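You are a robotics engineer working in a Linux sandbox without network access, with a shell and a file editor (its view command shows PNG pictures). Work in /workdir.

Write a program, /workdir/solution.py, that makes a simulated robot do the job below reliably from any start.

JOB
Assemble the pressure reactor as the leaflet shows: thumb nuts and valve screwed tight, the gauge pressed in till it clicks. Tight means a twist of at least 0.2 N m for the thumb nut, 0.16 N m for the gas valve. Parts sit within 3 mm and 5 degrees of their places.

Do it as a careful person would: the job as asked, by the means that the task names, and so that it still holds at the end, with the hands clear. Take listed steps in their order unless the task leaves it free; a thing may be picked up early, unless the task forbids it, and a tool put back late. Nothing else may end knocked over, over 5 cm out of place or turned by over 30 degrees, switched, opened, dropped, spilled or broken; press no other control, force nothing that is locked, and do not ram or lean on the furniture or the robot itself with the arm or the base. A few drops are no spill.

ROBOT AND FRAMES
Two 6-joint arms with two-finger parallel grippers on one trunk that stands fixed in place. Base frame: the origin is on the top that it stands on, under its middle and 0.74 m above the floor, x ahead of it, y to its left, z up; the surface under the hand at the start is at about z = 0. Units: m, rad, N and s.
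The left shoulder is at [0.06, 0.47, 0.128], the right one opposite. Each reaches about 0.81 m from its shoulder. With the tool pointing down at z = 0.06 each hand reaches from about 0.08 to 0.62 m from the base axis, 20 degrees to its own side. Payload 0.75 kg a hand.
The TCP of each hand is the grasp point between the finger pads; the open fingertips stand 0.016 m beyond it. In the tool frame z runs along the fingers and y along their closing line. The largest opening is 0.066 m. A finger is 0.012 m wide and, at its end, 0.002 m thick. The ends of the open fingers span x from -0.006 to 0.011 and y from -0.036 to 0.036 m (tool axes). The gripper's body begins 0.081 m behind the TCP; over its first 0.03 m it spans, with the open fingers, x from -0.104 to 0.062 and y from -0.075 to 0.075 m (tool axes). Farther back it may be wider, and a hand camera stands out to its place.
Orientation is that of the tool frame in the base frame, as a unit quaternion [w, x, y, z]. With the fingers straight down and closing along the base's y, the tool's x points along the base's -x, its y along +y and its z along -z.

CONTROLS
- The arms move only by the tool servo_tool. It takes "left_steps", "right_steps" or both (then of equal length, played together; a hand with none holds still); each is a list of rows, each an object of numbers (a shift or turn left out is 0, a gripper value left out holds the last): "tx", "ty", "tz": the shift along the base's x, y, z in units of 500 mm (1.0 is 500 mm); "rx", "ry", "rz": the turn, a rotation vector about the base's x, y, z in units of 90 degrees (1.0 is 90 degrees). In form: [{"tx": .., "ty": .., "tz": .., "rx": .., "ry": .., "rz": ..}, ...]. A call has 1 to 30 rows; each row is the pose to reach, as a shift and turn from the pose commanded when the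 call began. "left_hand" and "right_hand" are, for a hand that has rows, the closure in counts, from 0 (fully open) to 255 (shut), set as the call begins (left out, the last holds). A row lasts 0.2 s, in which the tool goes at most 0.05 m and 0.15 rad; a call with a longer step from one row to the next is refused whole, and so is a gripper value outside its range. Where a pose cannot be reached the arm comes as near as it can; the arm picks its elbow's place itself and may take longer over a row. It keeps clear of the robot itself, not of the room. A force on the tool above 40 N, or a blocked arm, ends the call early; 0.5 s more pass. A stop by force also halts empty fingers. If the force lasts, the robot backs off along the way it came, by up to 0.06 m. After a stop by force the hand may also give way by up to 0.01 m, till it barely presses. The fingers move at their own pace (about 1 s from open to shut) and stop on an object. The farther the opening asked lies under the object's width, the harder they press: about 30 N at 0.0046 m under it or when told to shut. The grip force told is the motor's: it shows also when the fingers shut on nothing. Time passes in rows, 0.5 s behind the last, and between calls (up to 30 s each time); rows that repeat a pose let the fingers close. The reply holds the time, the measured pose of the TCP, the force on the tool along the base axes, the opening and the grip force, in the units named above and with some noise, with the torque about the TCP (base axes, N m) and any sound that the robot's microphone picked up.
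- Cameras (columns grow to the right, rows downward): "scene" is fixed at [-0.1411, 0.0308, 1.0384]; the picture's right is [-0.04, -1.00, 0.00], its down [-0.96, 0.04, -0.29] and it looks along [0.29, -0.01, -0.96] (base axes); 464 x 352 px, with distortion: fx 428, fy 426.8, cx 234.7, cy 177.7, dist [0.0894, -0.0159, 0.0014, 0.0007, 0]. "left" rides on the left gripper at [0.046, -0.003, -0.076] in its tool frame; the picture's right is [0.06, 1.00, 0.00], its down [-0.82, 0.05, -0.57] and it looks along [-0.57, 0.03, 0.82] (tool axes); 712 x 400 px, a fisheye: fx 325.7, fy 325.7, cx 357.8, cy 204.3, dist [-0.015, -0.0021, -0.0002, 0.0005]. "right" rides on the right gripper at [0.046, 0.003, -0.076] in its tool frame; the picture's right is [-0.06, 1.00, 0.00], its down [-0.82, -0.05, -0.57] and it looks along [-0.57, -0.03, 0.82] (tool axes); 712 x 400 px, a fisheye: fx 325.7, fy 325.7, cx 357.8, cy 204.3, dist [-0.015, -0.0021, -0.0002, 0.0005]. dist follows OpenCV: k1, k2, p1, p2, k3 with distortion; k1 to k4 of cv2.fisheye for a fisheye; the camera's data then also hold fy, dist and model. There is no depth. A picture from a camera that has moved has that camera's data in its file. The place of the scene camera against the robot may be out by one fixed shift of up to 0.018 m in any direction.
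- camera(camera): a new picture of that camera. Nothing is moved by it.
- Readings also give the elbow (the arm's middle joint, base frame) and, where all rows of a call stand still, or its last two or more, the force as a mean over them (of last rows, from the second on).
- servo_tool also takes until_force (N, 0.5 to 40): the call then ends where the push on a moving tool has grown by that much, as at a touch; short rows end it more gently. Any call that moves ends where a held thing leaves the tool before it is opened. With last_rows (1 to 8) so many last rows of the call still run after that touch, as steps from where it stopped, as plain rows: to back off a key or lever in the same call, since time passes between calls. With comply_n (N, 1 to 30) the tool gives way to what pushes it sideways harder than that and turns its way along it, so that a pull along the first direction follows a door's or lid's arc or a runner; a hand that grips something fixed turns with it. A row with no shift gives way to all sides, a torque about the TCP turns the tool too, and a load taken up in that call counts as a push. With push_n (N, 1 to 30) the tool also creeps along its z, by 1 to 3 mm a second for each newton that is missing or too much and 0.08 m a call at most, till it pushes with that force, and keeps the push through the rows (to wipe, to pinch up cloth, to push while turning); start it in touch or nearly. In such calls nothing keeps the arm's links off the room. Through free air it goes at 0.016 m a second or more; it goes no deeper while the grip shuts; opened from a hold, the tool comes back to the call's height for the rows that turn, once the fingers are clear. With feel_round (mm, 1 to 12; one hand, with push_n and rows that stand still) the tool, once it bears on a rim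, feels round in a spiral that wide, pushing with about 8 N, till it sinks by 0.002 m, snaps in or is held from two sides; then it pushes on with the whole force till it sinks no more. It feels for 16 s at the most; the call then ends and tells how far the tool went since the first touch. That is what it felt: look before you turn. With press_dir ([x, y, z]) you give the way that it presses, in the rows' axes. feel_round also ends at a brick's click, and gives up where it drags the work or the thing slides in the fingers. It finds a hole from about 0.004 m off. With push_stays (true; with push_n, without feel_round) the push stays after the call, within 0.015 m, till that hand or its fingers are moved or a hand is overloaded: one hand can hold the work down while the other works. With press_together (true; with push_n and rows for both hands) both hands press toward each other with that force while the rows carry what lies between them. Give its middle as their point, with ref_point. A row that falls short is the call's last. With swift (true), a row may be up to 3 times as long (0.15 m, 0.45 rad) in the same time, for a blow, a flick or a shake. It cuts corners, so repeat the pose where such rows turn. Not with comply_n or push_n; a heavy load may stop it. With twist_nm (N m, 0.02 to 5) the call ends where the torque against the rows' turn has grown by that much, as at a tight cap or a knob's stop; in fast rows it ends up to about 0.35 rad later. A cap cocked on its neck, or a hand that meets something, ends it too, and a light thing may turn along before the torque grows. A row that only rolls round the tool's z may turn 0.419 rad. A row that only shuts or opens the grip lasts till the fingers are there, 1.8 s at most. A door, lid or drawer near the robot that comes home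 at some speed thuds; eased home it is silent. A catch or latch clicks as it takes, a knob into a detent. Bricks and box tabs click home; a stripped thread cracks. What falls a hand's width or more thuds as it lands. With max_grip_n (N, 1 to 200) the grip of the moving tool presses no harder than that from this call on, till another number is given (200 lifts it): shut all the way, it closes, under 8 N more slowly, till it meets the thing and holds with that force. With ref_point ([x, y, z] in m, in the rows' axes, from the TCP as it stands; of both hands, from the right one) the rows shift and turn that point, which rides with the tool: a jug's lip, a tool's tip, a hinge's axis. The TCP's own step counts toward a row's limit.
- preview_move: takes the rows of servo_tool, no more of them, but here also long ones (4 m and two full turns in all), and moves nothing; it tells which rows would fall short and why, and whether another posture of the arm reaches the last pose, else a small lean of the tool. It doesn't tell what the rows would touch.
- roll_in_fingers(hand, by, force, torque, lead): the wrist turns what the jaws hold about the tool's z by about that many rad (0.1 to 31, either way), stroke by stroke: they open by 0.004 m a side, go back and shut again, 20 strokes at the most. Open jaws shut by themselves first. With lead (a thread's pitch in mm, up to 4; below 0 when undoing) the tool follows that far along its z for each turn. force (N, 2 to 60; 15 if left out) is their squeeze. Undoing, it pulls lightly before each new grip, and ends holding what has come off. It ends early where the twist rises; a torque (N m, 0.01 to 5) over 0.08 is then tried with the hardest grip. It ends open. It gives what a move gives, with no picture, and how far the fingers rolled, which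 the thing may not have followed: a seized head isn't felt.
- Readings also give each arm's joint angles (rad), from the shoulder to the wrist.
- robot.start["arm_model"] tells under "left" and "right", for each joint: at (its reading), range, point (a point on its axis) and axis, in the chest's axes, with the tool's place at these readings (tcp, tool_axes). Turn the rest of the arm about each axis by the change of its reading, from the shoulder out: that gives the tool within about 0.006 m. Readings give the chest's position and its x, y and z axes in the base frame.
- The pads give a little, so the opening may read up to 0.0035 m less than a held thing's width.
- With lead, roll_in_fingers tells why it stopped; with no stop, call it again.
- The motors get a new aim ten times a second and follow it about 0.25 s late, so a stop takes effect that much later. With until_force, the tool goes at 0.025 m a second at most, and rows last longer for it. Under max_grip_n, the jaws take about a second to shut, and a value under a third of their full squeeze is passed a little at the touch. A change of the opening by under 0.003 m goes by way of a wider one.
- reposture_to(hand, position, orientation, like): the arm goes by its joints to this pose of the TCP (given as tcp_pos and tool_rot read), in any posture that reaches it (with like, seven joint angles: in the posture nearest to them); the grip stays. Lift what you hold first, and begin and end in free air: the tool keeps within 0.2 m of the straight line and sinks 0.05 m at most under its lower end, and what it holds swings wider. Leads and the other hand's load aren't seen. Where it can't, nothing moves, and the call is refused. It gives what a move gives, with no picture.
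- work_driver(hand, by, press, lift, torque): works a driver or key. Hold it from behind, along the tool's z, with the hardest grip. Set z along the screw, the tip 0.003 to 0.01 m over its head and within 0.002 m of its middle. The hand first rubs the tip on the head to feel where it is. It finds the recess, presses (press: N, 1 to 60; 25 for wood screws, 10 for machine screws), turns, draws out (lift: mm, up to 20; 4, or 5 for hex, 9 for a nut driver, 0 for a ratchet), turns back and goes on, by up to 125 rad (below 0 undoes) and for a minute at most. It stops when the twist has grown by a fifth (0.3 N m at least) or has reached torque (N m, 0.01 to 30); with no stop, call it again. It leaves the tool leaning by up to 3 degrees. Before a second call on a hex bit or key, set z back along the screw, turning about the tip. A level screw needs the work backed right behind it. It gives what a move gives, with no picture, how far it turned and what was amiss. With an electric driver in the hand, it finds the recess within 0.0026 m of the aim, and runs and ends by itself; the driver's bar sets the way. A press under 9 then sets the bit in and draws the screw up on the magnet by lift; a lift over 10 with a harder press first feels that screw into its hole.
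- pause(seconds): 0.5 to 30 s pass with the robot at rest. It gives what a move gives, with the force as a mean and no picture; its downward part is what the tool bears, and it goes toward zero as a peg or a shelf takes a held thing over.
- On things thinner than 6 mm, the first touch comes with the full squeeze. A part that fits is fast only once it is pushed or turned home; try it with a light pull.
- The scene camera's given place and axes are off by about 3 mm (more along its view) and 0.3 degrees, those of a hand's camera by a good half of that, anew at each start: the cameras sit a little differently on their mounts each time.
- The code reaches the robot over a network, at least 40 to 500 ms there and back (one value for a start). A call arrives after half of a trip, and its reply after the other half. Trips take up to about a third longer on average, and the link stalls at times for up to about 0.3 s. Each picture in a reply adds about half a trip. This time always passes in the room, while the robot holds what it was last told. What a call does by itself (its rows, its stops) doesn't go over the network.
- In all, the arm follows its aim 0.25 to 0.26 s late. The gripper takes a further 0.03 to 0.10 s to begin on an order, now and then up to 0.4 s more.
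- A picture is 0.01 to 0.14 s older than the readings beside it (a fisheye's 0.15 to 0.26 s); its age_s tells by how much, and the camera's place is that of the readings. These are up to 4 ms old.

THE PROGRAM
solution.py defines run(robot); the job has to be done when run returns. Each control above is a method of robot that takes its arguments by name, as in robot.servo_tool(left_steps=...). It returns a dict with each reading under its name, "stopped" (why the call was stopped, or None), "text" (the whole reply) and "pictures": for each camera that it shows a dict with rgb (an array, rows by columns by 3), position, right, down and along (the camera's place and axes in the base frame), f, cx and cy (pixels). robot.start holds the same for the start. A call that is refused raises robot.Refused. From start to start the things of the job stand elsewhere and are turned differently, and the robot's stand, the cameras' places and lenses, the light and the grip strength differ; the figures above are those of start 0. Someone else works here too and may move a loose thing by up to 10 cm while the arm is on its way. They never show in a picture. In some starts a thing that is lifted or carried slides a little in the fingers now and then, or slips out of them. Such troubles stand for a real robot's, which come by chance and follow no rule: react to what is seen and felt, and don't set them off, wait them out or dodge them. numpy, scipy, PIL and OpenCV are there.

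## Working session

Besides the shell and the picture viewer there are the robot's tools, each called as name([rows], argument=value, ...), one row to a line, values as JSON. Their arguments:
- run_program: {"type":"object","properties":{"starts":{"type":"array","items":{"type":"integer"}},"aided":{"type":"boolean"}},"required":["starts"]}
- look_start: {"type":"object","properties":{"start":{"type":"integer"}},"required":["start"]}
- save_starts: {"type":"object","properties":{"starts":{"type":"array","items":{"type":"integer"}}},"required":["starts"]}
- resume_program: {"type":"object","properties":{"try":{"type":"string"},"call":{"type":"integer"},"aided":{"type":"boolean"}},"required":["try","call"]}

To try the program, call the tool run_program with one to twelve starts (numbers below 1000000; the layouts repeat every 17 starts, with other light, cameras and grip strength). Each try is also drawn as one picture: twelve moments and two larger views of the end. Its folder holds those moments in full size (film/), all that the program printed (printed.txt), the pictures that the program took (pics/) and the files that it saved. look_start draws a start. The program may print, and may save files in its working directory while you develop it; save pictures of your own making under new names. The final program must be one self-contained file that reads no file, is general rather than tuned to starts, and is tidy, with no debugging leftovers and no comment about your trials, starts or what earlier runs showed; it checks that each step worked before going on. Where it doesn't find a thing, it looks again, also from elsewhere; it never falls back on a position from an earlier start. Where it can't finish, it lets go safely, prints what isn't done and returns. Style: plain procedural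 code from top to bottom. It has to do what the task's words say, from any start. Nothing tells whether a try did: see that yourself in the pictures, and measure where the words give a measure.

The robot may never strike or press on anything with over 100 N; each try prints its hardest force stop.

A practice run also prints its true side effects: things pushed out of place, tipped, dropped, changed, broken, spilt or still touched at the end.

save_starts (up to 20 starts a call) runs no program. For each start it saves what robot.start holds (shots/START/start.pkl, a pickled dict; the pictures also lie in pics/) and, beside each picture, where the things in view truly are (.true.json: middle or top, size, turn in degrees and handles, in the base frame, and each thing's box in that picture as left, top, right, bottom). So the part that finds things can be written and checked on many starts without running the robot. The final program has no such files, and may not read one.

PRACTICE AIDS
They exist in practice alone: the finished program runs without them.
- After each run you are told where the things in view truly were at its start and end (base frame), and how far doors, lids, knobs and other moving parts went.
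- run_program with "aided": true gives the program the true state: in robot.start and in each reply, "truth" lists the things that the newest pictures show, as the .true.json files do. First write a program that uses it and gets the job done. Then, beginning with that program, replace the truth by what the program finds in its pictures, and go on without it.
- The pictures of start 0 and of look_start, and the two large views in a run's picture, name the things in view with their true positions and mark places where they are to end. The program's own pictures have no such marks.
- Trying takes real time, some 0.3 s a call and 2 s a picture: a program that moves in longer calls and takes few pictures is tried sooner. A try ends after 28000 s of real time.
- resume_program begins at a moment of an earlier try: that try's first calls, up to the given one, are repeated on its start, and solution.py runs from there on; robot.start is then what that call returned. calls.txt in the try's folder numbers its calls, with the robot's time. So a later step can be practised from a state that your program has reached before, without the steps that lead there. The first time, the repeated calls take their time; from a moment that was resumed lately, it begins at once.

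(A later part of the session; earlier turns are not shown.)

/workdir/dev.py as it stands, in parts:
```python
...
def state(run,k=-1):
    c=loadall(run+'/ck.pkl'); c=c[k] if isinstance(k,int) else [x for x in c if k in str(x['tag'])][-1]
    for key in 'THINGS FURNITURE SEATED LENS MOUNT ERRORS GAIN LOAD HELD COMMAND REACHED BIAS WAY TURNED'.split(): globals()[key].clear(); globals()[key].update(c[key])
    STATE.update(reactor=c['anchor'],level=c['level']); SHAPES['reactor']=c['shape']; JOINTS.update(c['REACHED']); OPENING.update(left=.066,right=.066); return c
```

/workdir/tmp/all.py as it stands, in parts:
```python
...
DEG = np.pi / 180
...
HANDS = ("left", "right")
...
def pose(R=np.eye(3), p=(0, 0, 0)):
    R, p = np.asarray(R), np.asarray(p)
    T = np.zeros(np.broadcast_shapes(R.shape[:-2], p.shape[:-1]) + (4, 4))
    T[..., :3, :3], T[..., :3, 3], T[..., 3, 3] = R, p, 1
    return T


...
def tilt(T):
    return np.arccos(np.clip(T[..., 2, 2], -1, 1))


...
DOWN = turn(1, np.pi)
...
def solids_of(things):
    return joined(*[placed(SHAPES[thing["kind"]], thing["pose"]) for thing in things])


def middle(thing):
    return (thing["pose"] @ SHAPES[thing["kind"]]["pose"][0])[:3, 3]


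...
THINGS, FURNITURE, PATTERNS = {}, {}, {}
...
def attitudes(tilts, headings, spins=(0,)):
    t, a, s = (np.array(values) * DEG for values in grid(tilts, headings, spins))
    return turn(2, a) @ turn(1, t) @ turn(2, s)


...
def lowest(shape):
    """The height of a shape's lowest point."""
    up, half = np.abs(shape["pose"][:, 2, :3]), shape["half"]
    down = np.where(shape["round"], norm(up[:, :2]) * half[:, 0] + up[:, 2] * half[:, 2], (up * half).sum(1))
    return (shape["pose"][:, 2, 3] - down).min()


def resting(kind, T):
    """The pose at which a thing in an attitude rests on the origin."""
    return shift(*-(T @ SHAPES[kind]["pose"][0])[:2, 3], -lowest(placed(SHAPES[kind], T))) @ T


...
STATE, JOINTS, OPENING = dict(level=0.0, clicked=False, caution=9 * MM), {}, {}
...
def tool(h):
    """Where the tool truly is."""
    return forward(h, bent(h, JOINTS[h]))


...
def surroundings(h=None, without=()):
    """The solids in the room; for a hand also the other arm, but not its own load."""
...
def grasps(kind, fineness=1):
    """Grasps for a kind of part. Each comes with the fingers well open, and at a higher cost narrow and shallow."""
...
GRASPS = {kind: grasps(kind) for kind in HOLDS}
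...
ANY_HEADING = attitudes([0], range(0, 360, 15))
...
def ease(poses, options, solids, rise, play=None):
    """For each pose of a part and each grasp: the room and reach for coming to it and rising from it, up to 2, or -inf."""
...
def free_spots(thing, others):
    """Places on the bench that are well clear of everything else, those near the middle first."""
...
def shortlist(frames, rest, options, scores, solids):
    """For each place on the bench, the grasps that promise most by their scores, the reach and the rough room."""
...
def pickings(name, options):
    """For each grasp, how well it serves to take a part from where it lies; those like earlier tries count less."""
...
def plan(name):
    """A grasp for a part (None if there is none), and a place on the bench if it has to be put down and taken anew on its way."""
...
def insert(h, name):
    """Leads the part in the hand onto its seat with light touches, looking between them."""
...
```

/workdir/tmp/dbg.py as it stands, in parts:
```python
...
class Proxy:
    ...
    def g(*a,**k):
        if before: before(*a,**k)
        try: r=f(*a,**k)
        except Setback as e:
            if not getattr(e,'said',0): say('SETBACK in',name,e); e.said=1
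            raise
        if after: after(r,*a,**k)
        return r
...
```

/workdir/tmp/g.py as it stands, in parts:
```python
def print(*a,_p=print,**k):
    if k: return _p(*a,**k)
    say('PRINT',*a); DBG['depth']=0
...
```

```bash
cd /workdir && cat src/l_screw.py src/m_main.py; cat tmp/dbg.py; cat tmp/b.py; cat tmp/p.py; cat tmp/lg.sh
```

```text
# ---------------------------------------------------------------- screwing

# For turning a part: the fingertips' height, how far it surely runs free, and the step from there on (rad).
THREADS = dict(nut=(0.148, 36.6, 0.3), valve=(0.181, 18.0, 0.1))
TURNED = {name: 0.0 for name in PARTS}
FULL_ROLL, FINE_ROLL, PITCH, KNOB = 2.7, 0.1, 1.25 * MM, 25.2 * MM
SNUG, TIGHT = 0.075, 0.27


def upright(h, tips):
    """The posture with the fingertips at a place, and the tool as near to upright as the arm's reach allows."""
    outward = tips - SHOULDER[h]
    leans = turn(2, np.arctan2(outward[1], outward[0])) @ turn(1, -np.arange(0, 14, 0.5) * DEG)
    q = reading(h, shift(tips) @ leans @ DOWN @ shift(0, 0, -0.016))
    return q[np.argmax(q[:, 2] > UPPER_BEND + 19 * DEG)]


def rolled(h, q, roll):
    """The tool's pose in a posture, with the wrist at a roll, counted clockwise."""
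    return forward(h, bent(h, np.r_[q[:5], SIGN[h] * roll]))


def roll_of(h):
    return SIGN[h] * JOINTS[h][5]


def spin(h, angle, drop=0.0, **options):
    """Rolls the wrist, with the other joints eased but for a light push down."""
    start = eased(h)
    start[:5] += np.linalg.lstsq(jacobian(h, start, tool(h)[:3, 3])[:, :5], np.r_[np.zeros(5), -drop], rcond=None)[0]
    start[5] = COMMAND[h][5]
    rolls = np.linspace(0, SIGN[h] * angle, int(abs(angle) / 0.38) + 2)[1:]
    if not send(h, [*between(h, [COMMAND[h], start], 0.047)[1:], *start + np.outer(rolls, np.eye(6)[5])], **options):
        raise Setback(f"the {h} wrist was held up")


def twist_felt(h):
    """The torque with which the work resists a clockwise turn."""
    return -np.dot(STATE["reply"][h + "_wrist_torque"], forward(h, JOINTS[h])[:3, 2])


def first_roll(h, name, q):
    """The roll at which a stroke begins: far back, and for the valve square to its flats."""
    if name != "valve":
        return -FULL_ROLL
    ahead = yaw(rolled(h, q, -FULL_ROLL) @ DOWN) - yaw(seat_of(name) @ SEATED[name])
    return -FULL_ROLL + ahead % np.pi


def stroke(h, name, torque):
    """Turns the part between the fingers as far as the wrist goes, or till it resists with the torque. Tells if it did."""
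    (_, free, near), step, centre = THREADS[kind_of(name)], FINE_ROLL, tool(h)[:2, 3]
    while roll_of(h) < FULL_ROLL - 0.05 and norm(tool(h)[:2, 3] - centre) < 4 * MM:
        before = roll_of(h)
        spin(h, min(step, FULL_ROLL - before), 3 * MM, twist_nm=0.6)
        felt, gone = twist_felt(h), roll_of(h) - before
        TURNED[name] += gone
        height = max(SEATED[name][2, 3] - PITCH * gone / (2 * np.pi), HEIGHTS[kind_of(name)][2])
        set_seated(name, shift(height * Z) @ turn(2, yaw(SEATED[name]) - gone))
        if felt > (torque if TURNED[name] > free else TIGHT):
            return True
        step = FINE_ROLL if felt > 0.15 else max(free - TURNED[name], near if felt < SNUG else FINE_ROLL)
    return False


def screw(name, torque):
    """Turns a nut or the valve down, stroke by stroke, till it resists with the torque. Gives the hand that did it."""
    if name not in SEATED:
        put_on(name)
    height, clear = shift(THREADS[kind_of(name)][0] * Z), 0.036 * Z
    tips = (seat_of(name) @ height)[:3, 3]
    h = STATE["hand"] = min(HANDS, key=lambda h: norm(SHOULDER[h] - tips))
    make_way(h)
    q = upright(h, tips + clear)
    travel(h, np.r_[q[:5], SIGN[h] * first_roll(h, name, q)], **jaws(h, KNOB + 16 * MM))
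    fit_reactor([photograph(h)])
    tips = (seat_of(name) @ height)[:3, 3]
    try:
        for _ in range(16):
            q = upright(h, tips)
            settle(h, rolled(h, q, roll_of(h)), 1.2 * MM, 1.5 * MM, 0.016 * Z)
            if not grip(h, KNOB):
                set_seated(name, None)
                raise Setback(f"the fingers missed the {name}")
            tight = stroke(h, name, torque)
            tips[:2] += np.clip(0.5 * ((tool(h) @ shift(0.016 * Z))[:2, 3] - tips[:2]), -0.5 * MM, 0.5 * MM)
            ease_off(h)
            set_fingers(h, KNOB + 16 * MM)
            if tight:
                return h
            if name == "valve":
                glide(h, rolled(h, upright(h, tips + 0.02 * Z), roll_of(h)))
            spin(h, first_roll(h, name, q) - roll_of(h))
        raise Setback(f"the {name} doesn't get tight")
    finally:
        if OPENING[h] < KNOB + 10 * MM:
            ease_off(h)
            set_fingers(h, KNOB + 16 * MM)
        glide(h, rolled(h, upright(h, tips + clear), roll_of(h)), touching=True)


def screw_down(name, torque):
    """Screws a part to its seat, and looks whether it has gone all the way."""
    h = screw(name, torque)
    set_seated(name, None)
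    if not sits_right(h, name, HEIGHTS[kind_of(name)][2]):
        raise Setback(f"the {name} isn't down on its seat")


def tighten_nuts():
    """Goes round the nuts crosswise till none gives way any more, for each one that is drawn up slackens the others."""
    for rounds in range(6):
        before = dict(TURNED)
        for name in NUTS:
            screw(name, TIGHT)
        if rounds and max(TURNED[name] - before[name] for name in NUTS) < 0.35 + 0.1 * rounds:
            return
    raise Setback("the nuts keep giving way")


# ---------------------------------------------------------------- the job

def get_ready():
    take_stock(survey())


def clear_hands():
    for h in HANDS:
        make_way(h)


def recover(start_anew):
    """Opens a hand that has lost its part, and lays down a part that has slid far in the fingers, or to start anew."""
    FURNITURE.pop("unseen", None)
    call("pause", seconds=1)
    for h, thing in HELD.items():
        if thing is None:
            continue
        if h not in IN_STEP:
            get_in_step(h)
        slid = abs(OPENING[h] - thing["width"]) > 3 * MM
        engaged = on_seat(thing["name"]) and height_of(thing) < HEIGHTS[thing["kind"]][0] + 10 * MM
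        if OPENING[h] < 3 * MM or (engaged and (slid or STATE["clicked"])):
            thing["lost"] = True
            let_go(h)
            continue
        if engaged:
            lift_off(h)
        if slid or start_anew:
            thing["width"] = OPENING[h]
            put_down(h, place_for(h))


def attempt(step, *arguments):
    """Does a step, and after a setback does it again from the state that things are in. Tells whether it worked."""
    for tries in range(10):
        try:
            if tries:
                recover(tries % 2 == 0)
            step(*arguments)
            return True
        except Setback as setback:
            print(f"Setback: {setback}.")
    return False


def run(robot):
    STATE["robot"] = robot
    take_readings(robot.start)
    steps = [("finding the parts", get_ready)]
    steps += [(f"putting on the {name}", put_on, name) for name in ("liner", "lid", "gasket", "head", *NUTS)]
    steps += [(f"screwing down the {name}", screw_down, name, SNUG) for name in NUTS]
    steps += [("tightening the nuts", tighten_nuts), ("putting on the valve", put_on, "valve"),
              ("tightening the valve", screw_down, "valve", TIGHT), ("pressing in the gauge", put_on, "gauge")]
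    while steps and attempt(*steps[0][1:]):
        steps.pop(0)
    if steps:
        attempt(recover, True)
    attempt(clear_hands)
    print("Not done: " + "; ".join(step[0] for step in steps) + "." if steps else "The reactor is assembled.")
# ---- development hooks (not part of the final program)
import pickle,time,traceback,copy,os
np.set_printoptions(linewidth=220,suppress=True,precision=2)
FL=open('log.txt','w',buffering=1); PK=open('views.pkl','wb'); DBG=dict(n=0,v=0,truth=None,depth=0); FT=open('fits.pkl','wb'); CK=open('ck.pkl','wb')
def say(*a): print('%d t%.0f c%.0f'%(DBG['n'],STATE.get('reply',{}).get('time',0),time.process_time()),*a,file=FL)
def mm(v): return (np.asarray(v)*1e3).round(1)
def sound(r): return [l[:200] for l in r['text'].split('\n') if not l.startswith(('left_','right_','chest','time','left joints','right joints','stops so far'))]
class Proxy:
    def __init__(s,r): s.r=r; s.Refused=r.Refused; s.start=r.start
    def __getattr__(s,k):
        def f(**kw):
            r=getattr(s.r,k)(**kw); DBG['n']+=1; DBG['truth']=r.get('truth')
            if k not in('camera',) and sound(r): say('TEXT',k,sound(r))
            return r
        return f
def hook(name,after=None,before=None):
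    f=globals()[name]
    def g(*a,**k):
        if before: before(*a,**k)
        try: r=f(*a,**k)
        except Setback as e:
            if not getattr(e,'said',0): say('SETBACK in',name,e); e.said=1
            raise
        if after: after(r,*a,**k)
        return r
    g.__name__=name; globals()[name]=g
def _ph(v,h):
    v['truth']=DBG['truth']; v['n']=DBG['v']; v['call']=DBG['n']; DBG['v']+=1
    pickle.dump(dict(v,rgb=cv2.imencode('.png',v['rgb'])[1]),PK); PK.flush()
hook('photograph',_ph)
def strip(t): return {k:v for k,v in t.items() if k in('kind','pose','doubt','match','shown','error','tally')}
def _f0(things,views,blurs,others=()):
    DBG['f0']=[strip(t) for t in things],[(v['n'],v['pose'],v.get('doubt')) for v in views]
def _f1(r,things,views,blurs,others=()):
    if DBG.get('finding'): return
    pickle.dump(dict(call=DBG['n'],t0=DBG['f0'][0],v0=DBG['f0'][1],t1=[strip(t) for t in things],v1=[v['pose'] for v in views],blurs=blurs,others=[strip(t) for t in others],seated=dict(SEATED),cal=(LENS,MOUNT,ERRORS,GAIN,LOAD)),FT); FT.flush(); DBG['k']=DBG.get('k',-1)+1
    say('  fit#%d'%DBG['k'],[v['n'] for v in views],*['%s m%.2f n%d d%s r%s e%s'%(t['kind'],t['match'],t['shown'],mm(middle(t)-middle(u)),(rotvec(t['pose']@inverse(u['pose']))/DEG).round(1),mm(t['error'][3:])) for t,u in zip(things,DBG['f0'][0])])
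hook('fit',_f1,_f0)
hook('find',lambda r,k,*a:(DBG.update(finding=0),say('find',k,r and (mm(middle(r)),round(tilt(r['pose'])/DEG),round(float(r['match']),2)),all_true(k) if 'reactor' in STATE and DBG['n']>50 else '')),lambda *a:DBG.update(finding=1))
hook('plan_drag',lambda r,n:say('DRAG',n,r[0],mm(r[1][:3,3]),round(tilt(r[1]@DOWN)/DEG),mm(r[2])))
hook('plan',lambda r,n:say('PLAN',n,None) if r[0] is None else say('PLAN',n,r[0]['hand'],'w',mm(r[0]['width']),'open',mm(r[0]['opening']),'slant',round(tilt(r[0]['tool']@DOWN)/DEG),'at',mm(middle(THINGS[n])),'relay',None if r[1] is None else (mm(r[1][:3,3]),round(tilt(r[1])/DEG))))
def rel(h):
    t=HELD[h]
    if not t: return ''
    n=[k for k,v in THINGS.items() if v is t][0]; T=inverse(seat_of(n))@t['pose']
    return 'seat %s tilt %.1f'%(mm(T[:3,3]),tilt(T)/DEG) if norm(T[:2,3])<.03 else ''
def _gl(r,h,T,*a,**k):
    if not DBG['depth']: say('  glide',h,mm(difference(tool(h),T)[3:]),rel(h),STATE['reply'][h+'_contact_force'],mm(OPENING[h]),'' if r else 'CUT')
hook('glide',_gl)
def _se(r,h,T,across=0,height=0,point=(0,0,0)):
    n=DBG['n']-DBG['depth']; DBG['depth']=0; e=-miss_at(h,T,point); say('  settle',h,n,mm(e[3:]),(e[:3]/DEG).round(1),rel(h),STATE['reply'][h+'_contact_force'])
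hook('settle',_se,lambda *a,**k:DBG.update(depth=DBG['n']))
hook('grip',lambda r,h,w:say('  grip',h,mm(OPENING[h]),mm(w),STATE['reply'][h+'_grip_force'],r))
hook('travel',lambda r,h,g,**k:say('  travel',h,mm(tool(h)[:3,3]),mm(difference(forward(h,JOINTS[h]),forward(h,g))[3:])) if THINGS else 0)
hook('measure',lambda r,h,n,c:say('MEASURE',n,rel(h)))
hook('inspect',lambda T,h,n,*a,**k:say('INSPECT',n,None,true_of(n)) if T is None else say('INSPECT',n,mm(T[:3,3]),'tilt %.1f yaw %.1f'%(tilt(T)/DEG,yaw(T)/DEG),true_of(n)))
for _n in('pick','insert','put_down','search','put_on'): hook(_n,None,lambda *a,_n=_n:say(_n.upper(),*[x for x in a if isinstance(x,str)]))
KEEP='THINGS FURNITURE SEATED LENS MOUNT ERRORS GAIN LOAD HELD COMMAND REACHED BIAS WAY IN_STEP TURNED'.split()
def checkpoint(tag):
    pickle.dump(dict(tag=tag,n=DBG['n'],level=STATE['level'],anchor=STATE['reactor'],shape=SHAPES['reactor'],**{k:globals()[k] for k in KEEP+[k for k in('PROGRESS',) if k in globals()]}),CK); CK.flush(); say('CHECKPOINT',tag)
def loadall(f):
    o=[]; f=open(f,'rb')
    while True:
        try: o.append(pickle.load(f))
        except EOFError: return o
def restore(run,n):
    c=[c for c in loadall('/workdir/runs/%s/ck.pkl'%run) if c['n']==n][-1]
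    for k in [k for k in KEEP if k in c]: globals()[k].clear(); globals()[k].update(c[k])
    STATE['reactor']=c.get('anchor',THINGS['reactor']['pose'])
    STATE['level']=c['level']; SHAPES['reactor']=c['shape']; DBG['n']=n
MV=open('mov.pkl','wb')
def _s0(h,aims,**k): DBG['s0']=(JOINTS[h],COMMAND[h],BIAS[h],h in IN_STEP)
def _s1(r,h,aims,**k):
    R=STATE['reply']; pickle.dump(dict(n=DBG['n'],h=h,q0=DBG['s0'][0],c0=DBG['s0'][1],bias=DBG['s0'][2],instep=DBG['s0'][3],aims=np.array(aims),q=JOINTS[h],ok=r,load=LOAD[h],opt=k,force=R[h+'_contact_force'],torque=R[h+'_wrist_torque'],t=R['time'],touching=DBG.get('touching')),MV); MV.flush()
hook('send',_s1,_s0)
hook('drive',None,lambda h,p,touching=False,**k:DBG.update(touching=touching))

def true_of(n):
    w={'nut':'thumb nut','valve':'gas valve','gauge':'pressure gauge','head':'reactor head','lid':'liner lid','liner':'white liner','gasket':'red gasket'}[kind_of(n)]
    T=[t for t in DBG['truth'] or [] if t['name']==w]
    if not T: return ''
    t=min(T,key=lambda t:norm(np.array(t['centre'][:2])-seat_of(n)[:2,3])); return 'TRUE %s %s yaw %s tilt %s z %s'%(n,t['centre'],t['yaw'],t['tilt'],t['foot_top_z'])
def _sp(r,h,a,drop=0,**k):
    n=DBG.get('name'); say('  spin %.2f felt %.3f lag %.2f turned %.1f'%(a,twist_felt(h),SIGN[h]*(COMMAND[h]-JOINTS[h])[5]/DEG,TURNED[n]),mm((inverse(seat_of(n))@tool(h)@shift(0,0,.016))[:3,3]),STATE['reply'][h+'_contact_force'],mm(OPENING[h]),true_of(n),true_of('head')[-28:])
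hook('spin',_sp)
hook('screw',None,lambda n,t:(DBG.update(name=n),say('SCREW',n,t)))
def _nu(r,h,T,*a,**k):
    if not DBG['depth']: say('    nudge',rel(h),STATE['reply'][h+'_contact_force'],HELD[h] and true_of([k for k,v in THINGS.items() if v is HELD[h]][0]))
hook('nudge',_nu)
WORD={'nut':'thumb nut','valve':'gas valve','gauge':'pressure gauge','head':'reactor head','lid':'liner lid','liner':'white liner','gasket':'red gasket'}
def all_true(k): return 'TRUE %s'%[(t['centre'],t['tilt']) for t in DBG['truth'] or [] if t['name']==WORD.get(k)]
_run=run
def print(*a,_p=print,**k):
    if k: return _p(*a,**k)
    say('PRINT',*a); DBG['depth']=0
hook('attempt',lambda r,s,*a:(say('STEP',s.__name__,a,r),'reactor' in STATE and checkpoint((s.__name__,*a))))
def run(robot):
    try: _run(Proxy(robot))
    except Exception: say(traceback.format_exc())
START=int(os.getcwd().split('start')[-1]); RND=np.random.default_rng(START)
def show_it(name):
    h=next((h for h in HANDS if HELD[h]),None) or fetch(name)
    STATE['hand']=h; part=HELD[h]; heading=bring(h,name)
    settle(h, holding(h, seat_of(name) @ heading @ shift((HEIGHTS[part['kind']][0]+16*MM) * Z)), 1.5 * MM, 2.5 * MM, part["grasp"][:3, 3])
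    measure(h,name,2); say('SHOWN',name,rel(h),all_true(part['kind']))
def lose_it(name):
    h=STATE['hand']
    if not HELD[h]: return
    make_way(h)
    if RND.random()<.15: return put_down(h,place_for(h))
    for _ in range(30):
        a=RND.random(); p=(1-a)*HELD[h]['origin'][:3,3]+a*seat_of(name)[:3,3]+RND.normal(0,.02,3); p[2]=RND.uniform(.05,.16)
        T=holding(h,shift(p-HELD[h]['pose'][:3,3])@HELD[h]['pose']); q=reading(h,T)
        if room(h,q[None],carried(h),surroundings(h))[0]>.02: break
    travel(h,q); say('SABOTAGE',name,mm(HELD[h]['pose'][:3,3])); set_fingers(h,OPENING[h]+.012); set_fingers(h,0); IN_STEP.clear(); recover(False)
def run(robot):
    STATE["robot"] = robot
    take_readings(robot.start); attempt(get_ready)
    odd=lambda n:tilt(THINGS[n]['pose']) if n in THINGS else 0
    first='gauge' if START%17 in(0,14,12,15,16,1) else max(PARTS,key=odd)
    rest=list(RND.permutation(['gauge','valve',max(NUTS,key=odd),'lid','liner','gasket']))
    for name in [first,first]+[str(n) for n in rest for _ in range(2) if n!=first]:
        if STATE['reply']['time']>800: break
        if attempt(show_it,name): attempt(lose_it,name)
        else: attempt(recover,True)
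    attempt(recover,True); attempt(clear_hands)
# usage: lg.sh RUN_START from to [pattern]
awk -v a=$2 -v b=$3 '$1>=a && $1<=b' runs/$1/log.txt | grep -v "PRINT\|CHECKPOINT" | grep "${4:-.}" | cut -c1-${W:-230}
```

```bash
cd /workdir && W=200 sh tmp/lg.sh 041_start159 0 400 "find\|PLAN\|DRAG\|SETBACK\|STEP\|SHOWN\|TEXT\|SEARCH" | head -90; cat dev.py; cat tmp/t5.py
```

```text
46 t96 c20 find reactor (array([231.6, -58.3,   6.3]), 0, 0.56) 
46 t96 c22 find leaflet (array([ 458.6, -138.2,  135.4]), 3, 0.92) 
46 t96 c32 find board (array([ 223.5, -212.1,    6.2]), 0, 0.7) 
46 t96 c33 find board (array([209.9, 142.6,   6.5]), 1, 0.83) 
46 t96 c42 find head (array([254.9, 143.8,  26.4]), 1, 0.63) 
46 t96 c45 find gasket (array([145.1, 140.3,  30.1]), 2, 0.75) 
46 t96 c46 find liner (array([408.7, 192. ,  48.3]), 0, 0.85) 
46 t96 c50 find lid (array([ 89.1, -61.2,  10.2]), 1, 0.63) 
46 t96 c52 find nut (array([ 143.2, -234.5,   37.6]), 0, 0.85) 
46 t96 c55 find nut (array([ 177.3, -137.2,    7.9]), 180, 0.63) 
46 t96 c56 find nut (array([  56.3, -313.2,   24.8]), 1, 0.73) 
46 t96 c56 find nut (array([350.3, -12.5,  26.6]), 0, 0.81) 
46 t96 c66 find valve (array([119.7,   1.8,  32. ]), 1, 0.68) 
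46 t96 c76 find gauge (array([  61. , -208. ,   50.2]), 1, 0.72) 
46 t96 c76 STEP get_ready () True
46 t96 c82 PLAN second nut None
46 t96 c85 DRAG second nut right [ 174.7 -141.2   48.4] 15 [-47.   17.1   0. ]
52 t139 c85 SEARCH second nut
60 t161 c88 find nut (array([ 177. , -137.7,    7.5]), 180, 0.59) TRUE [([0.354, -0.014, 0.016], 0), ([0.06, -0.314, 0.016], 0), ([0.181, -0.139, 0.016], 180), ([0.147, -0.235, 0.028], 0)]
60 t161 c94 PLAN second nut None
60 t161 c96 DRAG second nut right [ 173.5 -139.1   47.9] 15 [-47.   17.1   0. ]
66 t185 c96 SEARCH second nut
73 t204 c99 find nut (array([ 170.9, -137.3,    7.5]), 179, 0.63) TRUE [([0.354, -0.014, 0.016], 0), ([0.06, -0.314, 0.016], 0), ([0.175, -0.139, 0.016], 180), ([0.147, -0.235, 0.028], 0)]
73 t204 c105 PLAN second nut None
73 t204 c108 DRAG second nut right [ 168.9 -140.2   48. ] 15 [-47.   17.1   0. ]
81 t237 c108 SEARCH second nut
88 t255 c110 find nut (array([ 164.6, -136.1,    7.6]), 180, 0.61) TRUE [([0.354, -0.014, 0.016], 0), ([0.06, -0.314, 0.016], 0), ([0.168, -0.137, 0.016], 180), ([0.147, -0.235, 0.028], 0)]
88 t255 c117 PLAN second nut None
88 t255 c120 DRAG second nut right [ 160.5 -135.4   48. ] 15 [-47.   17.1   0. ]
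94 t278 c120 SEARCH second nut
101 t295 c123 find nut (array([ 173.5, -136.7,    8. ]), 179, 0.62) TRUE [([0.354, -0.014, 0.016], 0), ([0.06, -0.314, 0.016], 0), ([0.177, -0.138, 0.016], 180), ([0.147, -0.235, 0.028], 0)]
101 t295 c129 PLAN second nut None
101 t295 c132 DRAG second nut right [ 169.4 -136.    48.5] 15 [-47.   17.1   0. ]
107 t322 c133 SEARCH second nut
114 t338 c135 find nut (array([ 172.6, -137.6,    7.2]), 179, 0.61) TRUE [([0.354, -0.014, 0.016], 0), ([0.06, -0.314, 0.016], 0), ([0.176, -0.139, 0.016], 180), ([0.147, -0.235, 0.028], 0)]
114 t338 c142 PLAN second nut None
114 t338 c145 DRAG second nut right [ 168.6 -136.9   47.6] 15 [-47.   17.1   0. ]
120 t365 c145 SEARCH second nut
127 t382 c147 find nut (array([ 175.6, -136.3,    7.6]), 180, 0.57) TRUE [([0.354, -0.014, 0.016], 0), ([0.06, -0.314, 0.016], 0), ([0.179, -0.138, 0.016], 180), ([0.147, -0.235, 0.028], 0)]
127 t382 c153 PLAN second nut None
127 t382 c156 DRAG second nut right [ 171.6 -138.9   48. ] 15 [-50.   0.   0.]
133 t409 c157 SEARCH second nut
140 t426 c159 find nut (array([ 125.2, -137.4,    7.5]), 179, 0.71) TRUE [([0.354, -0.014, 0.016], 0), ([0.06, -0.314, 0.016], 0), ([0.129, -0.139, 0.016], 180), ([0.147, -0.235, 0.028], 0)]
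140 t426 c164 PLAN second nut None
140 t426 c167 DRAG second nut right [ 125.3 -136.7   48.5] 0 [-47.   17.1   0. ]
146 t448 c168 SEARCH second nut
154 t471 c170 find nut (array([  86.2, -118.5,    8.2]), 180, 0.76) TRUE [([0.354, -0.014, 0.016], 0), ([0.06, -0.314, 0.016], 0), ([0.09, -0.12, 0.016], 180), ([0.147, -0.235, 0.028], 0)]
154 t471 c177 PLAN second nut right w 16.0 open 25.0 slant 132 at [  86.2 -118.5    8.2] relay (array([258.3,  52.5,  12.3]), 90)
169 t515 c179 SEARCH second nut
170 t515 c180 TEXT servo_tool ['stopped in row 7 (right hand): the force on the tool passed its limit at 52 N (the readings are from after the stop); the commanded pose is now the measured one']
181 t546 c182 find nut (array([277.7,  41.6,  13.6]), 87, 0.69) TRUE [([0.354, -0.014, 0.016], 0), ([0.06, -0.314, 0.016], 0), ([0.273, 0.045, 0.013], 90), ([0.147, -0.235, 0.028], 0)]
181 t546 c188 PLAN second nut left w 31.0 open 47.0 slant 90 at [277.7  41.6  13.6] relay (array([385. , 300. ,  12.3]), 90)
201 t589 c189 SEARCH second nut
208 t604 c191 find nut (array([361. , 295.2,  15.5]), 90, 0.75) TRUE [([0.354, -0.014, 0.016], 0), ([0.06, -0.314, 0.016], 0), ([0.374, 0.294, 0.013], 90), ([0.147, -0.235, 0.028], 0)]
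208 t604 c192 PLAN second nut left w 25.2 open 41.2 slant 36 at [361.  295.2  15.5] relay None
226 t643 c197 SHOWN second nut seat [ -0.8   3.8 153. ] tilt 4.5 TRUE [([0.354, -0.014, 0.016], 0), ([0.06, -0.314, 0.016], 0), ([0.206, -0.086, 0.167], 2), ([0.147, -0.235, 0.028], 0)]
226 t643 c197 STEP show_it ('second nut',) True
234 t667 c197 STEP lose_it ('second nut',) True
234 t667 c197 SEARCH second nut
242 t685 c199 find nut (array([360.9, 253. ,  26.5]), 1, 0.84) TRUE [([0.354, -0.014, 0.016], 0), ([0.06, -0.314, 0.016], 0), ([0.365, 0.252, 0.016], 0), ([0.147, -0.235, 0.028], 0)]
242 t685 c200 PLAN second nut left w 25.2 open 41.2 slant 24 at [360.9 253.   26.5] relay None
261 t725 c205 SHOWN second nut seat [ -2.2   3.5 162.1] tilt 3.9 TRUE [([0.354, -0.014, 0.016], 0), ([0.06, -0.314, 0.016], 0), ([0.204, -0.087, 0.176], 2), ([0.147, -0.235, 0.028], 0)]
261 t725 c205 STEP show_it ('second nut',) True
264 t737 c205 TEXT servo_tool ['heard: thud']
269 t745 c205 STEP lose_it ('second nut',) True
269 t745 c206 PLAN liner left w 44.0 open 60.0 slant 24 at [408.7 192.   48.3] relay None
295 t802 c212 SHOWN liner seat [ -1.1   1.  133.2] tilt 1.1 TRUE [([0.234, -0.06, 0.178], 1)]
295 t802 c212 STEP show_it ('liner',) True
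303 t822 c212 STEP lose_it ('liner',) True
304 t823 c212 STEP recover (True,) True
306 t829 c212 STEP clear_hands () True
# dev loader: all src files in one namespace + log conversion
import glob,pickle,time,sys,json,mont
exec(compile(''.join(open(f).read() for f in sorted(glob.glob('/workdir/src/*.py'))),'/workdir/tmp/all.py','exec'))
open('/workdir/tmp/all.py','w').write(''.join(open(f).read() for f in sorted(glob.glob('/workdir/src/*.py'))))
np.set_printoptions(linewidth=200,suppress=True,precision=2)
def readq_(r,h):
    q=np.delete(np.array(r[h+'_joint angles']),2); w,x,y,z=r[h+'_tool_rot']
    T=pose(Rotation.from_quat([x,y,z,w]).as_matrix(),r[h+'_tcp_pos'])
    W=np.r_[[1/.0006]*3,[1/.0001]*3]; F=forward(h,q); J=jacobian(h,q,F[:3,3])
    return q+np.linalg.lstsq(np.vstack([J*W[:,None],np.eye(6)/.0003]),np.r_[difference(T,F)*W,np.zeros(6)],rcond=None)[0]
def given(p):
    u,_,v=np.linalg.svd(np.c_[p['right'],p['down'],p['along']]); return pose(u@v,p['position'])
def oldviews(run):
    V=[]; r=pickle.load(open('/workdir/shots/%d/start.pkl'%int(run.split('start')[1]),'rb'))
    for h in HANDS: MOUNT[h]=inverse(forward(h,readq_(r,h)))@given(r['pictures'][h])
    for e in pickle.load(open('/workdir/runs/%s/log.pkl'%run,'rb')):
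        h=e['h']; p=e['pic']; q={s:readq_(e['r'],s) for s in HANDS}
        LENS[h]=dict({k:p[k] for k in('f','fy','cx','cy','dist')},size=p['rgb'].shape[1::-1])
        MOUNT.setdefault(h,inverse(forward(h,q[h]))@given(p))
        F=forward(h,q[h]); W=np.r_[[1/.0002]*3,[1/.00006]*3]; q[h]=q[h]+np.linalg.lstsq(np.vstack([jacobian(h,q[h],F[:3,3])*W[:,None],np.eye(6)/.003]),np.r_[difference(given(p)@inverse(MOUNT[h]),F)*W,np.zeros(6)],rcond=None)[0]
        V.append(dict(hand=h,rgb=p['rgb'],q=q,opening={s:e['r'][s+'_opening'] for s in HANDS},pose=camera_pose(h,q[h]),truth=e.get('truth'),tag=e.get('tag'),given=given(p)))
    return V
def reset():
    MOUNT.clear()
    for h in HANDS: ERRORS[h]=np.zeros(15)
def crop(v,c,rad,S=None,size=400,others=None,cam=None):
    cam=v['pose'] if cam is None else cam; h=v['hand']; c=np.array(c); u=project(h,cam,c); r=rad/norm(c-cam[:3,3])*325; z=size/(2*r)
    M=np.array([[-z,0,size/2+z*u[0]],[0,-z,size/2+z*u[1]]]); im=cv2.warpAffine(np.ascontiguousarray(v['rgb'][:,:,::-1]),M,(size,size),flags=cv2.INTER_CUBIC)
    if S is not None and len(S):
        P,_=outline(S,cam[:3,3],.008); d=P-cam[:3,3]; A=S if others is None else joined(S,others); ok=cast(A,cam[:3,3],unit(d))[0]>norm(d)-.0005
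        for x,y in project(h,cam,P[ok])*-z+M[:,2]:
            if 0<=x<size-1 and 0<=y<size-1: im[int(y):int(y)+2,int(x):int(x)+2]=(255,0,255)
    return im
def show(ims,cols): mont.mont(ims,'/workdir/tmp/m.png',cols,1)
NAME={'white liner':'liner','liner lid':'lid','red gasket':'gasket','reactor head':'head','thumb nut':'nut','gas valve':'valve','pressure gauge':'gauge','parts board':'board'}
REACT={0:(.235,-.06),6:(.235,-.06),14:(.235,-.06),1:(.285,-.01),5:(.285,-.01),8:(.285,-.01),9:(.285,-.01),2:(.285,.09),4:(.285,.09),3:(.335,-.06),13:(.335,-.06),7:(.285,-.06),10:(.285,-.06),11:(.235,.04),12:(.235,-.01),16:(.235,-.01),15:(.335,-.01)}
CENTRE=dict(liner=[0,0,.0455],lid=[0,0,.0075],gasket=[0,0,.003],head=[0,0,.021],nut=[0,0,.0155],valve=[.008,0,.03],gauge=[0,0,.0375],board=[0,0,.012],reactor=[0,0,0])
def centre(t): return apply(t['pose'],np.array([CENTRE[t['kind']]]))[0]
def truthlist(V):
    seen={}
    for v in V:
        for t in v['truth'] or []:
            if t['name'] in NAME: seen[(t['name'],tuple(np.round(t['centre'],2)))]=t
    o=[]
    for t in seen.values():
        if all(t['name']!=u['name'] or norm(np.array(t['centre'])-u['centre'])>.01 for u in o): o.append(t)
    return o
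def truththings(V,s):
    o=[body('reactor',shift(*REACT[s%17],0))]; o[0]['true']=np.r_[REACT[s%17],0]
    for t in truthlist(V):
        k=NAME[t['name']]
        if t['tilt']>5: continue
        R=turn(2,(t['yaw']+dict(board=90,gauge=-90).get(k,0))*DEG); c=np.array(t['centre'])
        if k=='board': c[2]=.012
        o.append(body(k,shift(c)@R@shift(-np.array(CENTRE[k])))); o[-1]['true']=c
    return o
def scan(s):
    f=sorted(glob.glob('/workdir/runs/*_start%d/scan.pkl'%s))[-1]; V,L,M=pickle.load(open(f,'rb')); LENS.update(L); MOUNT.update(M)
    for h in HANDS: ERRORS[h]=np.zeros(15); GAIN[h]=np.ones(3); HELD[h]=None; LOAD[h]=0
    THINGS.clear(); FURNITURE.clear(); JOINTS.update(V[-1]['q']); OPENING.update(V[-1]['opening'])
    for v in V: align(v)
    return V
import os
SCANS=list(range(102,120))+[122]
def cal(s):
    V=scan(s); f='/workdir/tmp/c_%d.pkl'%s
    if os.path.exists(f):
        E,G=pickle.load(open(f,'rb')); ERRORS.update(E); GAIN.update(G)
        for v in V: align(v)
    else:
        calibrate(V); balance(V); pickle.dump((ERRORS,GAIN),open(f,'wb'))
    return V
def loadall(f):
    o=[]; f=open('/workdir/runs/'+f,'rb')
    while True:
        try: o.append(pickle.load(f))
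        except (EOFError,pickle.UnpicklingError): return o
def runviews(run):
    V=loadall(run+'/views.pkl'); return {v['n']:v for v in V}
def decoded(v):
    return dict(v,rgb=cv2.imdecode(v['rgb'],1)) if v['rgb'].ndim<3 else dict(v)
def setup_fit(f,V):
    for a,b in zip((LENS,MOUNT,ERRORS,GAIN,LOAD),f['cal']): a.update(b)
    SEATED.clear(); SEATED.update(f['seated']); SHAPES['reactor']=joined(BARE_REACTOR,*[placed(SHAPES[kind_of(n)],SEATS[n]@T) for n,T in SEATED.items()])
    return [dict(decoded(V[n]),pose=T,doubt=d) for n,T,d in f['v0']]
def state(run,k=-1):
    c=loadall(run+'/ck.pkl'); c=c[k] if isinstance(k,int) else [x for x in c if k in str(x['tag'])][-1]
    for key in 'THINGS FURNITURE SEATED LENS MOUNT ERRORS GAIN LOAD HELD COMMAND REACHED BIAS WAY TURNED'.split(): globals()[key].clear(); globals()[key].update(c[key])
    STATE.update(reactor=c['anchor'],level=c['level']); SHAPES['reactor']=c['shape']; JOINTS.update(c['REACHED']); OPENING.update(left=.066,right=.066); return c
import sys; sys.path.insert(0,'/workdir')
from dev import *
BARE=SHAPES['reactor']
for s in map(int,sys.argv[1:]):
    V=cal(s); a,b,STATE['level']=pickle.load(open('/workdir/tmp/w_%d.pkl'%s,'rb')); THINGS.update(a); FURNITURE.update(b); SHAPES['reactor']=BARE; t0=time.process_time(); o=[]
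    for n in ('liner','lid','gasket','head',*NUTS,'valve','gauge'):
        t=THINGS.get(n); k=kind_of(n)
        if t is not None:
            for it in range(4):
                tl='[%d]'%(tilt(t['pose'])/DEG) if tilt(t['pose'])>.2 else ''; t1=time.process_time()
                try: g,goal=plan(n)
                except Setback as e: o.append('**'+str(e)); break
                o.append('%s%s %s%d/%d'%(k[:3],tl,g['hand'][0],g['width']*1e3,tilt(g['tool']@DOWN)/DEG)+('' if goal is None else ' RELAY %s lean %d %d cpu %.0f'%((goal[:2,3]*1e3).round(),tilt(t['pose']@g['tool']@DOWN)/DEG,tilt(goal@g['tool']@DOWN)/DEG,time.process_time()-t1)))
                if goal is None: break
                t['pose']=goal
            del THINGS[n]
        SHAPES['reactor']=joined(SHAPES['reactor'],placed(SHAPES[k],inverse(THINGS['reactor']['pose'])@seat_of(n)@shift(0,0,HEIGHTS[k][2] if k!='nut' else .134)))
    print(s,s%17,' | '.join(o),'cpu %.0f'%(time.process_time()-t0),flush=True)
```

```bash
cd /workdir && cat > tmp/t32.py <<'E'
import sys; sys.path.insert(0,'/workdir')
from dev import *
c=state('041_start159',0)
print({n:(middle(t)*1e3).round() for n,t in THINGS.items()}, STATE['level'])
n='second nut'; t=THINGS[n]
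print(lowest(solids_of([t])))
for fin in (1,3):
    o=grasps('nut',fin); p=pickings(n,o); print(fin,len(o),np.isfinite(p).sum(),p.max())
    for k in np.argsort(-p)[:12]:
        if np.isfinite(p[k]): print(o[k]['hand'],o[k]['width'],o[k]['opening'],round(tilt(o[k]['tool']@DOWN)/DEG),round(tilt(t['pose']@o[k]['tool']@DOWN)/DEG),p[k].round(2))
t0=time.process_time(); print(plan(n),time.process_time()-t0)
E
python3 tmp/t32.py; python3 tmp/t5.py 108; ls runs | grep -E "start(6|23|108|125|142|159)$"
```

```text
{'reactor': array([232., -58.,   6.]), 'leaflet': array([ 459., -138.,  135.]), 'first board': array([ 224., -212.,    6.]), 'second board': array([210., 143.,   6.]), 'head': array([255., 144.,  26.]), 'gasket': array([145., 140.,  30.]), 'stand': array([145., 140.,  20.]), 'liner': array([409., 192.,  48.]), 'lid': array([ 89., -61.,  10.]), 'first nut': array([ 143., -234.,   38.]), 'second nut': array([ 177., -137.,    8.]), 'third nut': array([  56., -313.,   25.]), 'fourth nut': array([350., -13.,  27.]), 'valve': array([120.,   2.,  32.]), 'gauge': array([  61., -208.,   50.])} -0.0003345165806767983
0.0018513911897958882
1 4800 47 1.6936867304308652
right 0.016 0.032 168 12 1.69
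right 0.016 0.032 156 24 1.6
right 0.016 0.032 156 24 1.59
right 0.016 0.032 144 36 1.59
right 0.016 0.032 144 36 1.58
right 0.016 0.025 156 24 1.57
right 0.016 0.025 156 24 1.57
right 0.016 0.025 156 24 1.56
right 0.016 0.025 168 12 1.56
right 0.016 0.032 132 48 1.56
right 0.016 0.032 132 48 1.56
right 0.016 0.032 144 36 1.54
3 40304 482 1.6980135347785523
right 0.016 0.032 164 16 1.7
right 0.016 0.032 164 16 1.7
right 0.016 0.032 168 12 1.69
right 0.016 0.032 168 12 1.68
right 0.016 0.032 164 16 1.66
right 0.016 0.032 164 16 1.66
right 0.016 0.032 164 16 1.66
right 0.016 0.032 164 16 1.66
right 0.016 0.032 164 16 1.66
right 0.016 0.032 164 16 1.66
right 0.016 0.032 164 16 1.66
right 0.016 0.032 164 16 1.65
(None, None) 5.757275512000001
108 6 lin l44/24 | lid r44/11 | gas l58/11 | hea l52/24 | nut r25/0 | nut[178] r16/144 RELAY [  56. -106.] lean 36 54 cpu 8 | nut[90] r25/83 | nut r25/0 | nut r25/0 | val r18/11 | gau r21/11 cpu 29
029_start108
032_start125
038_start142
041_start159
```

View /workdir/runs/041_start159/pics/000_scene.png

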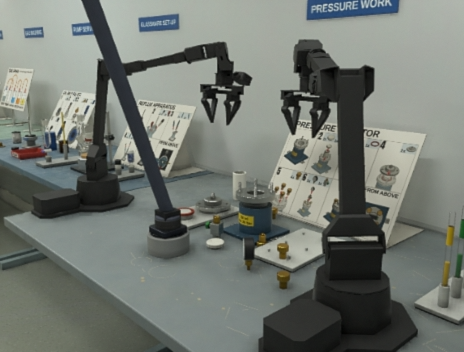

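```bash
cd /workdir && cat > tmp/t33.py <<'E'
import sys; sys.path.insert(0,'/workdir')
from dev import *
c=state('041_start159',0)
n='second nut'; t=THINGS[n]
print({h:mm for h,mm in [(h,(tool(h)[:3,3]*1e3).round()) for h in HANDS]})
others=surroundings(without=[t])
print(free_spots(t,others))
o=GRASPS['nut']; p=pickings(n,o); ok=np.isfinite(p)
print([(round(tilt(g['tool']@DOWN)/DEG),round(float(x),1)) for g,x in zip(o[ok],p[ok])])
spots=free_spots(t,others); frames=(pose(p=spots)[:, None] @ ANY_HEADING).reshape(-1, 4, 4)
for lean in (90,105,115):
  for spin in range(0,360,30):
    r=resting('nut',attitudes([lean],[0],[spin])[0])
    e=ease(frames@r,o[ok],others,.04)
    first,there=shortlist(frames,r,o,p,others)
    print(lean,spin,np.isfinite(e).sum(),e.max().round(2),np.isfinite(there).sum())
E
python3 tmp/t33.py;  W=200 sh tmp/lg.sh 041_start159 154 182
```

```text
{'left': array([165., 311., 270.]), 'right': array([336., -93., 229.])}
[[ 0.18  0.04 -0.  ]
 [ 0.2   0.3  -0.  ]
 [ 0.28  0.3  -0.  ]
 [ 0.28  0.04 -0.  ]
 [ 0.08  0.04 -0.  ]
 [ 0.36  0.3  -0.  ]
 [ 0.34 -0.08 -0.  ]
 [ 0.12  0.28 -0.  ]
 [ 0.12 -0.12 -0.  ]
 [ 0.38  0.12 -0.  ]]
[(144, 0.9), (168, 1.3), (168, 1.7), (156, 1.4), (156, 0.9), (156, 0.7), (156, 1.6), (144, 1.6), (144, 1.2), (144, 1.5), (132, 1.5), (132, 1.6), (132, 1.6), (144, 1.5), (144, 1.5), (144, 1.6), (144, 1.2), (156, 1.6), (156, 1.2), (156, 0.3), (156, 1.5), (144, 0.9), (168, 1.2), (168, 1.3), (168, 1.6), (156, 1.4), (156, 0.9), (156, 0.7), (156, 1.6), (144, 1.5), (144, 1.2), (144, 1.5), (132, 1.4), (132, 1.4), (132, 1.4), (144, 1.5), (144, 1.5), (144, 1.5), (144, 1.2), (156, 1.6), (156, 1.4), (156, 0.6), (156, 0.3), (156, 0.6), (156, 0.8), (156, 1.3), (156, 1.6)]
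90 0 0 -inf 0
90 30 0 -inf 0
90 60 0 -inf 0
90 90 0 -inf 0
90 120 0 -inf 0
90 150 0 -inf 0
90 180 0 -inf 5
90 210 0 -inf 0
90 240 0 -inf 0
90 270 0 -inf 4
90 300 0 -inf 10
90 330 0 -inf 2
105 0 2 1.58 4
105 30 0 -inf 0
105 60 0 -inf 0
105 90 0 -inf 0
105 120 13 1.51 31
105 150 54 2.0 53
105 180 74 2.0 58
105 210 18 1.51 37
105 240 9 1.58 13
105 270 42 2.0 32
105 300 69 2.0 36
105 330 34 2.0 26
115 0 7 1.44 13
115 30 0 -inf 0
115 60 0 -inf 0
115 90 0 -inf 0
115 120 70 1.99 72
115 150 145 2.0 127
115 180 185 2.0 123
115 210 116 1.99 110
115 240 53 1.99 48
115 270 132 2.0 58
115 300 161 2.0 51
115 330 78 2.0 36
154 t471 c170 find nut (array([  86.2, -118.5,    8.2]), 180, 0.76) TRUE [([0.354, -0.014, 0.016], 0), ([0.06, -0.314, 0.016], 0), ([0.09, -0.12, 0.016], 180), ([0.147, -0.235, 0.028], 0)]
154 t471 c177 PLAN second nut right w 16.0 open 25.0 slant 132 at [  86.2 -118.5    8.2] relay (array([258.3,  52.5,  12.3]), 90)
154 t471 c177 PICK second nut
155 t483 c177   travel right [ 147.6 -179.9   87.6] [ 0.3 -2.7 -2.5]
156 t483 c178   fit#0 [44] nut m0.76 n91 d[-1.5  1.9 -2.1] r[ 0.6  0.4 -0. ] e[0.5 0.6 0.6]
157 t489 c178   travel right [  42.2 -129.5   62.2] [-1.5 -1.2  1. ]
158 t489 c178   fit#1 [44, 45] nut m0.77 n213 d[ 1.1 -1.2  0.9] r[ 0.1 -0.4 -0. ] e[0.1 0.1 0.1]
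159 t490 c178   settle right 1 [-1.1  0.5  0.3] [ 0.2  0.5 -0.2]  [1.3, -2.5, 0.9]
160 t492 c178   settle right 1 [-0.9  0.1 -0.2] [ 0.2  0.5 -0.4]  [-0.8, 1.6, 2.4]
161 t494 c178   grip right 14.3 16.0 22.1 True
162 t496 c178   glide right [ 0.3  1.1 -3.1]  [-0.5, -0.8, -3.2] 14.3 
162 t496 c178 PUT_DOWN right
164 t509 c179   travel right [259.4  50.   59. ] [ 1.3  0.3 -3.1]
165 t509 c179   fit#2 [46] nut m0.75 n63 d[ 1.5 -1.3 -0.3] r[-0.8 -1.4 -0.5] e[0.5 0.3 0.2]
166 t511 c179   settle right 1 [ 0.1 -0.7  1. ] [-0.1 -0.  -0.1]  [0.2, 1.6, 1.9]
167 t512 c179   glide right [ 0.  -0.5  4.7]  [-0.2, -3.4, 6.9] 14.4 
169 t515 c179   glide right [-0.2 -0.3 -0.7]  [0.3, -1.2, -2.7] 26.3 
169 t515 c179 SEARCH second nut
170 t515 c180 TEXT servo_tool ['stopped in row 7 (right hand): the force on the tool passed its limit at 52 N (the readings are from after the stop); the commanded pose is now the measured one']
172 t522 c180   travel right [ 169.7 -307.5  268.7] [-0.3  2.5 -1.4]
175 t529 c180   travel left [259.9  65.1 179.8] [-0.4  2.1  0.9]
177 t536 c180   travel left [346.9  19.  165.3] [-0.8  0.4 -0.2]
180 t546 c181   travel left [171.8  38.3 143.7] [-2.3 -3.8  1.5]
181 t546 c182 find nut (array([277.7,  41.6,  13.6]), 87, 0.69) TRUE [([0.354, -0.014, 0.016], 0), ([0.06, -0.314, 0.016], 0), ([0.273, 0.045, 0.013], 90), ([0.147, -0.235, 0.028], 0)]
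181 t546 c188 PLAN second nut left w 31.0 open 47.0 slant 90 at [277.7  41.6  13.6] relay (array([385. , 300. ,  12.3]), 90)
181 t546 c188 PICK second nut
182 t557 c189   travel left [200.4  89.8  82.9] [ 2.4 -0.1 -2.8]
```

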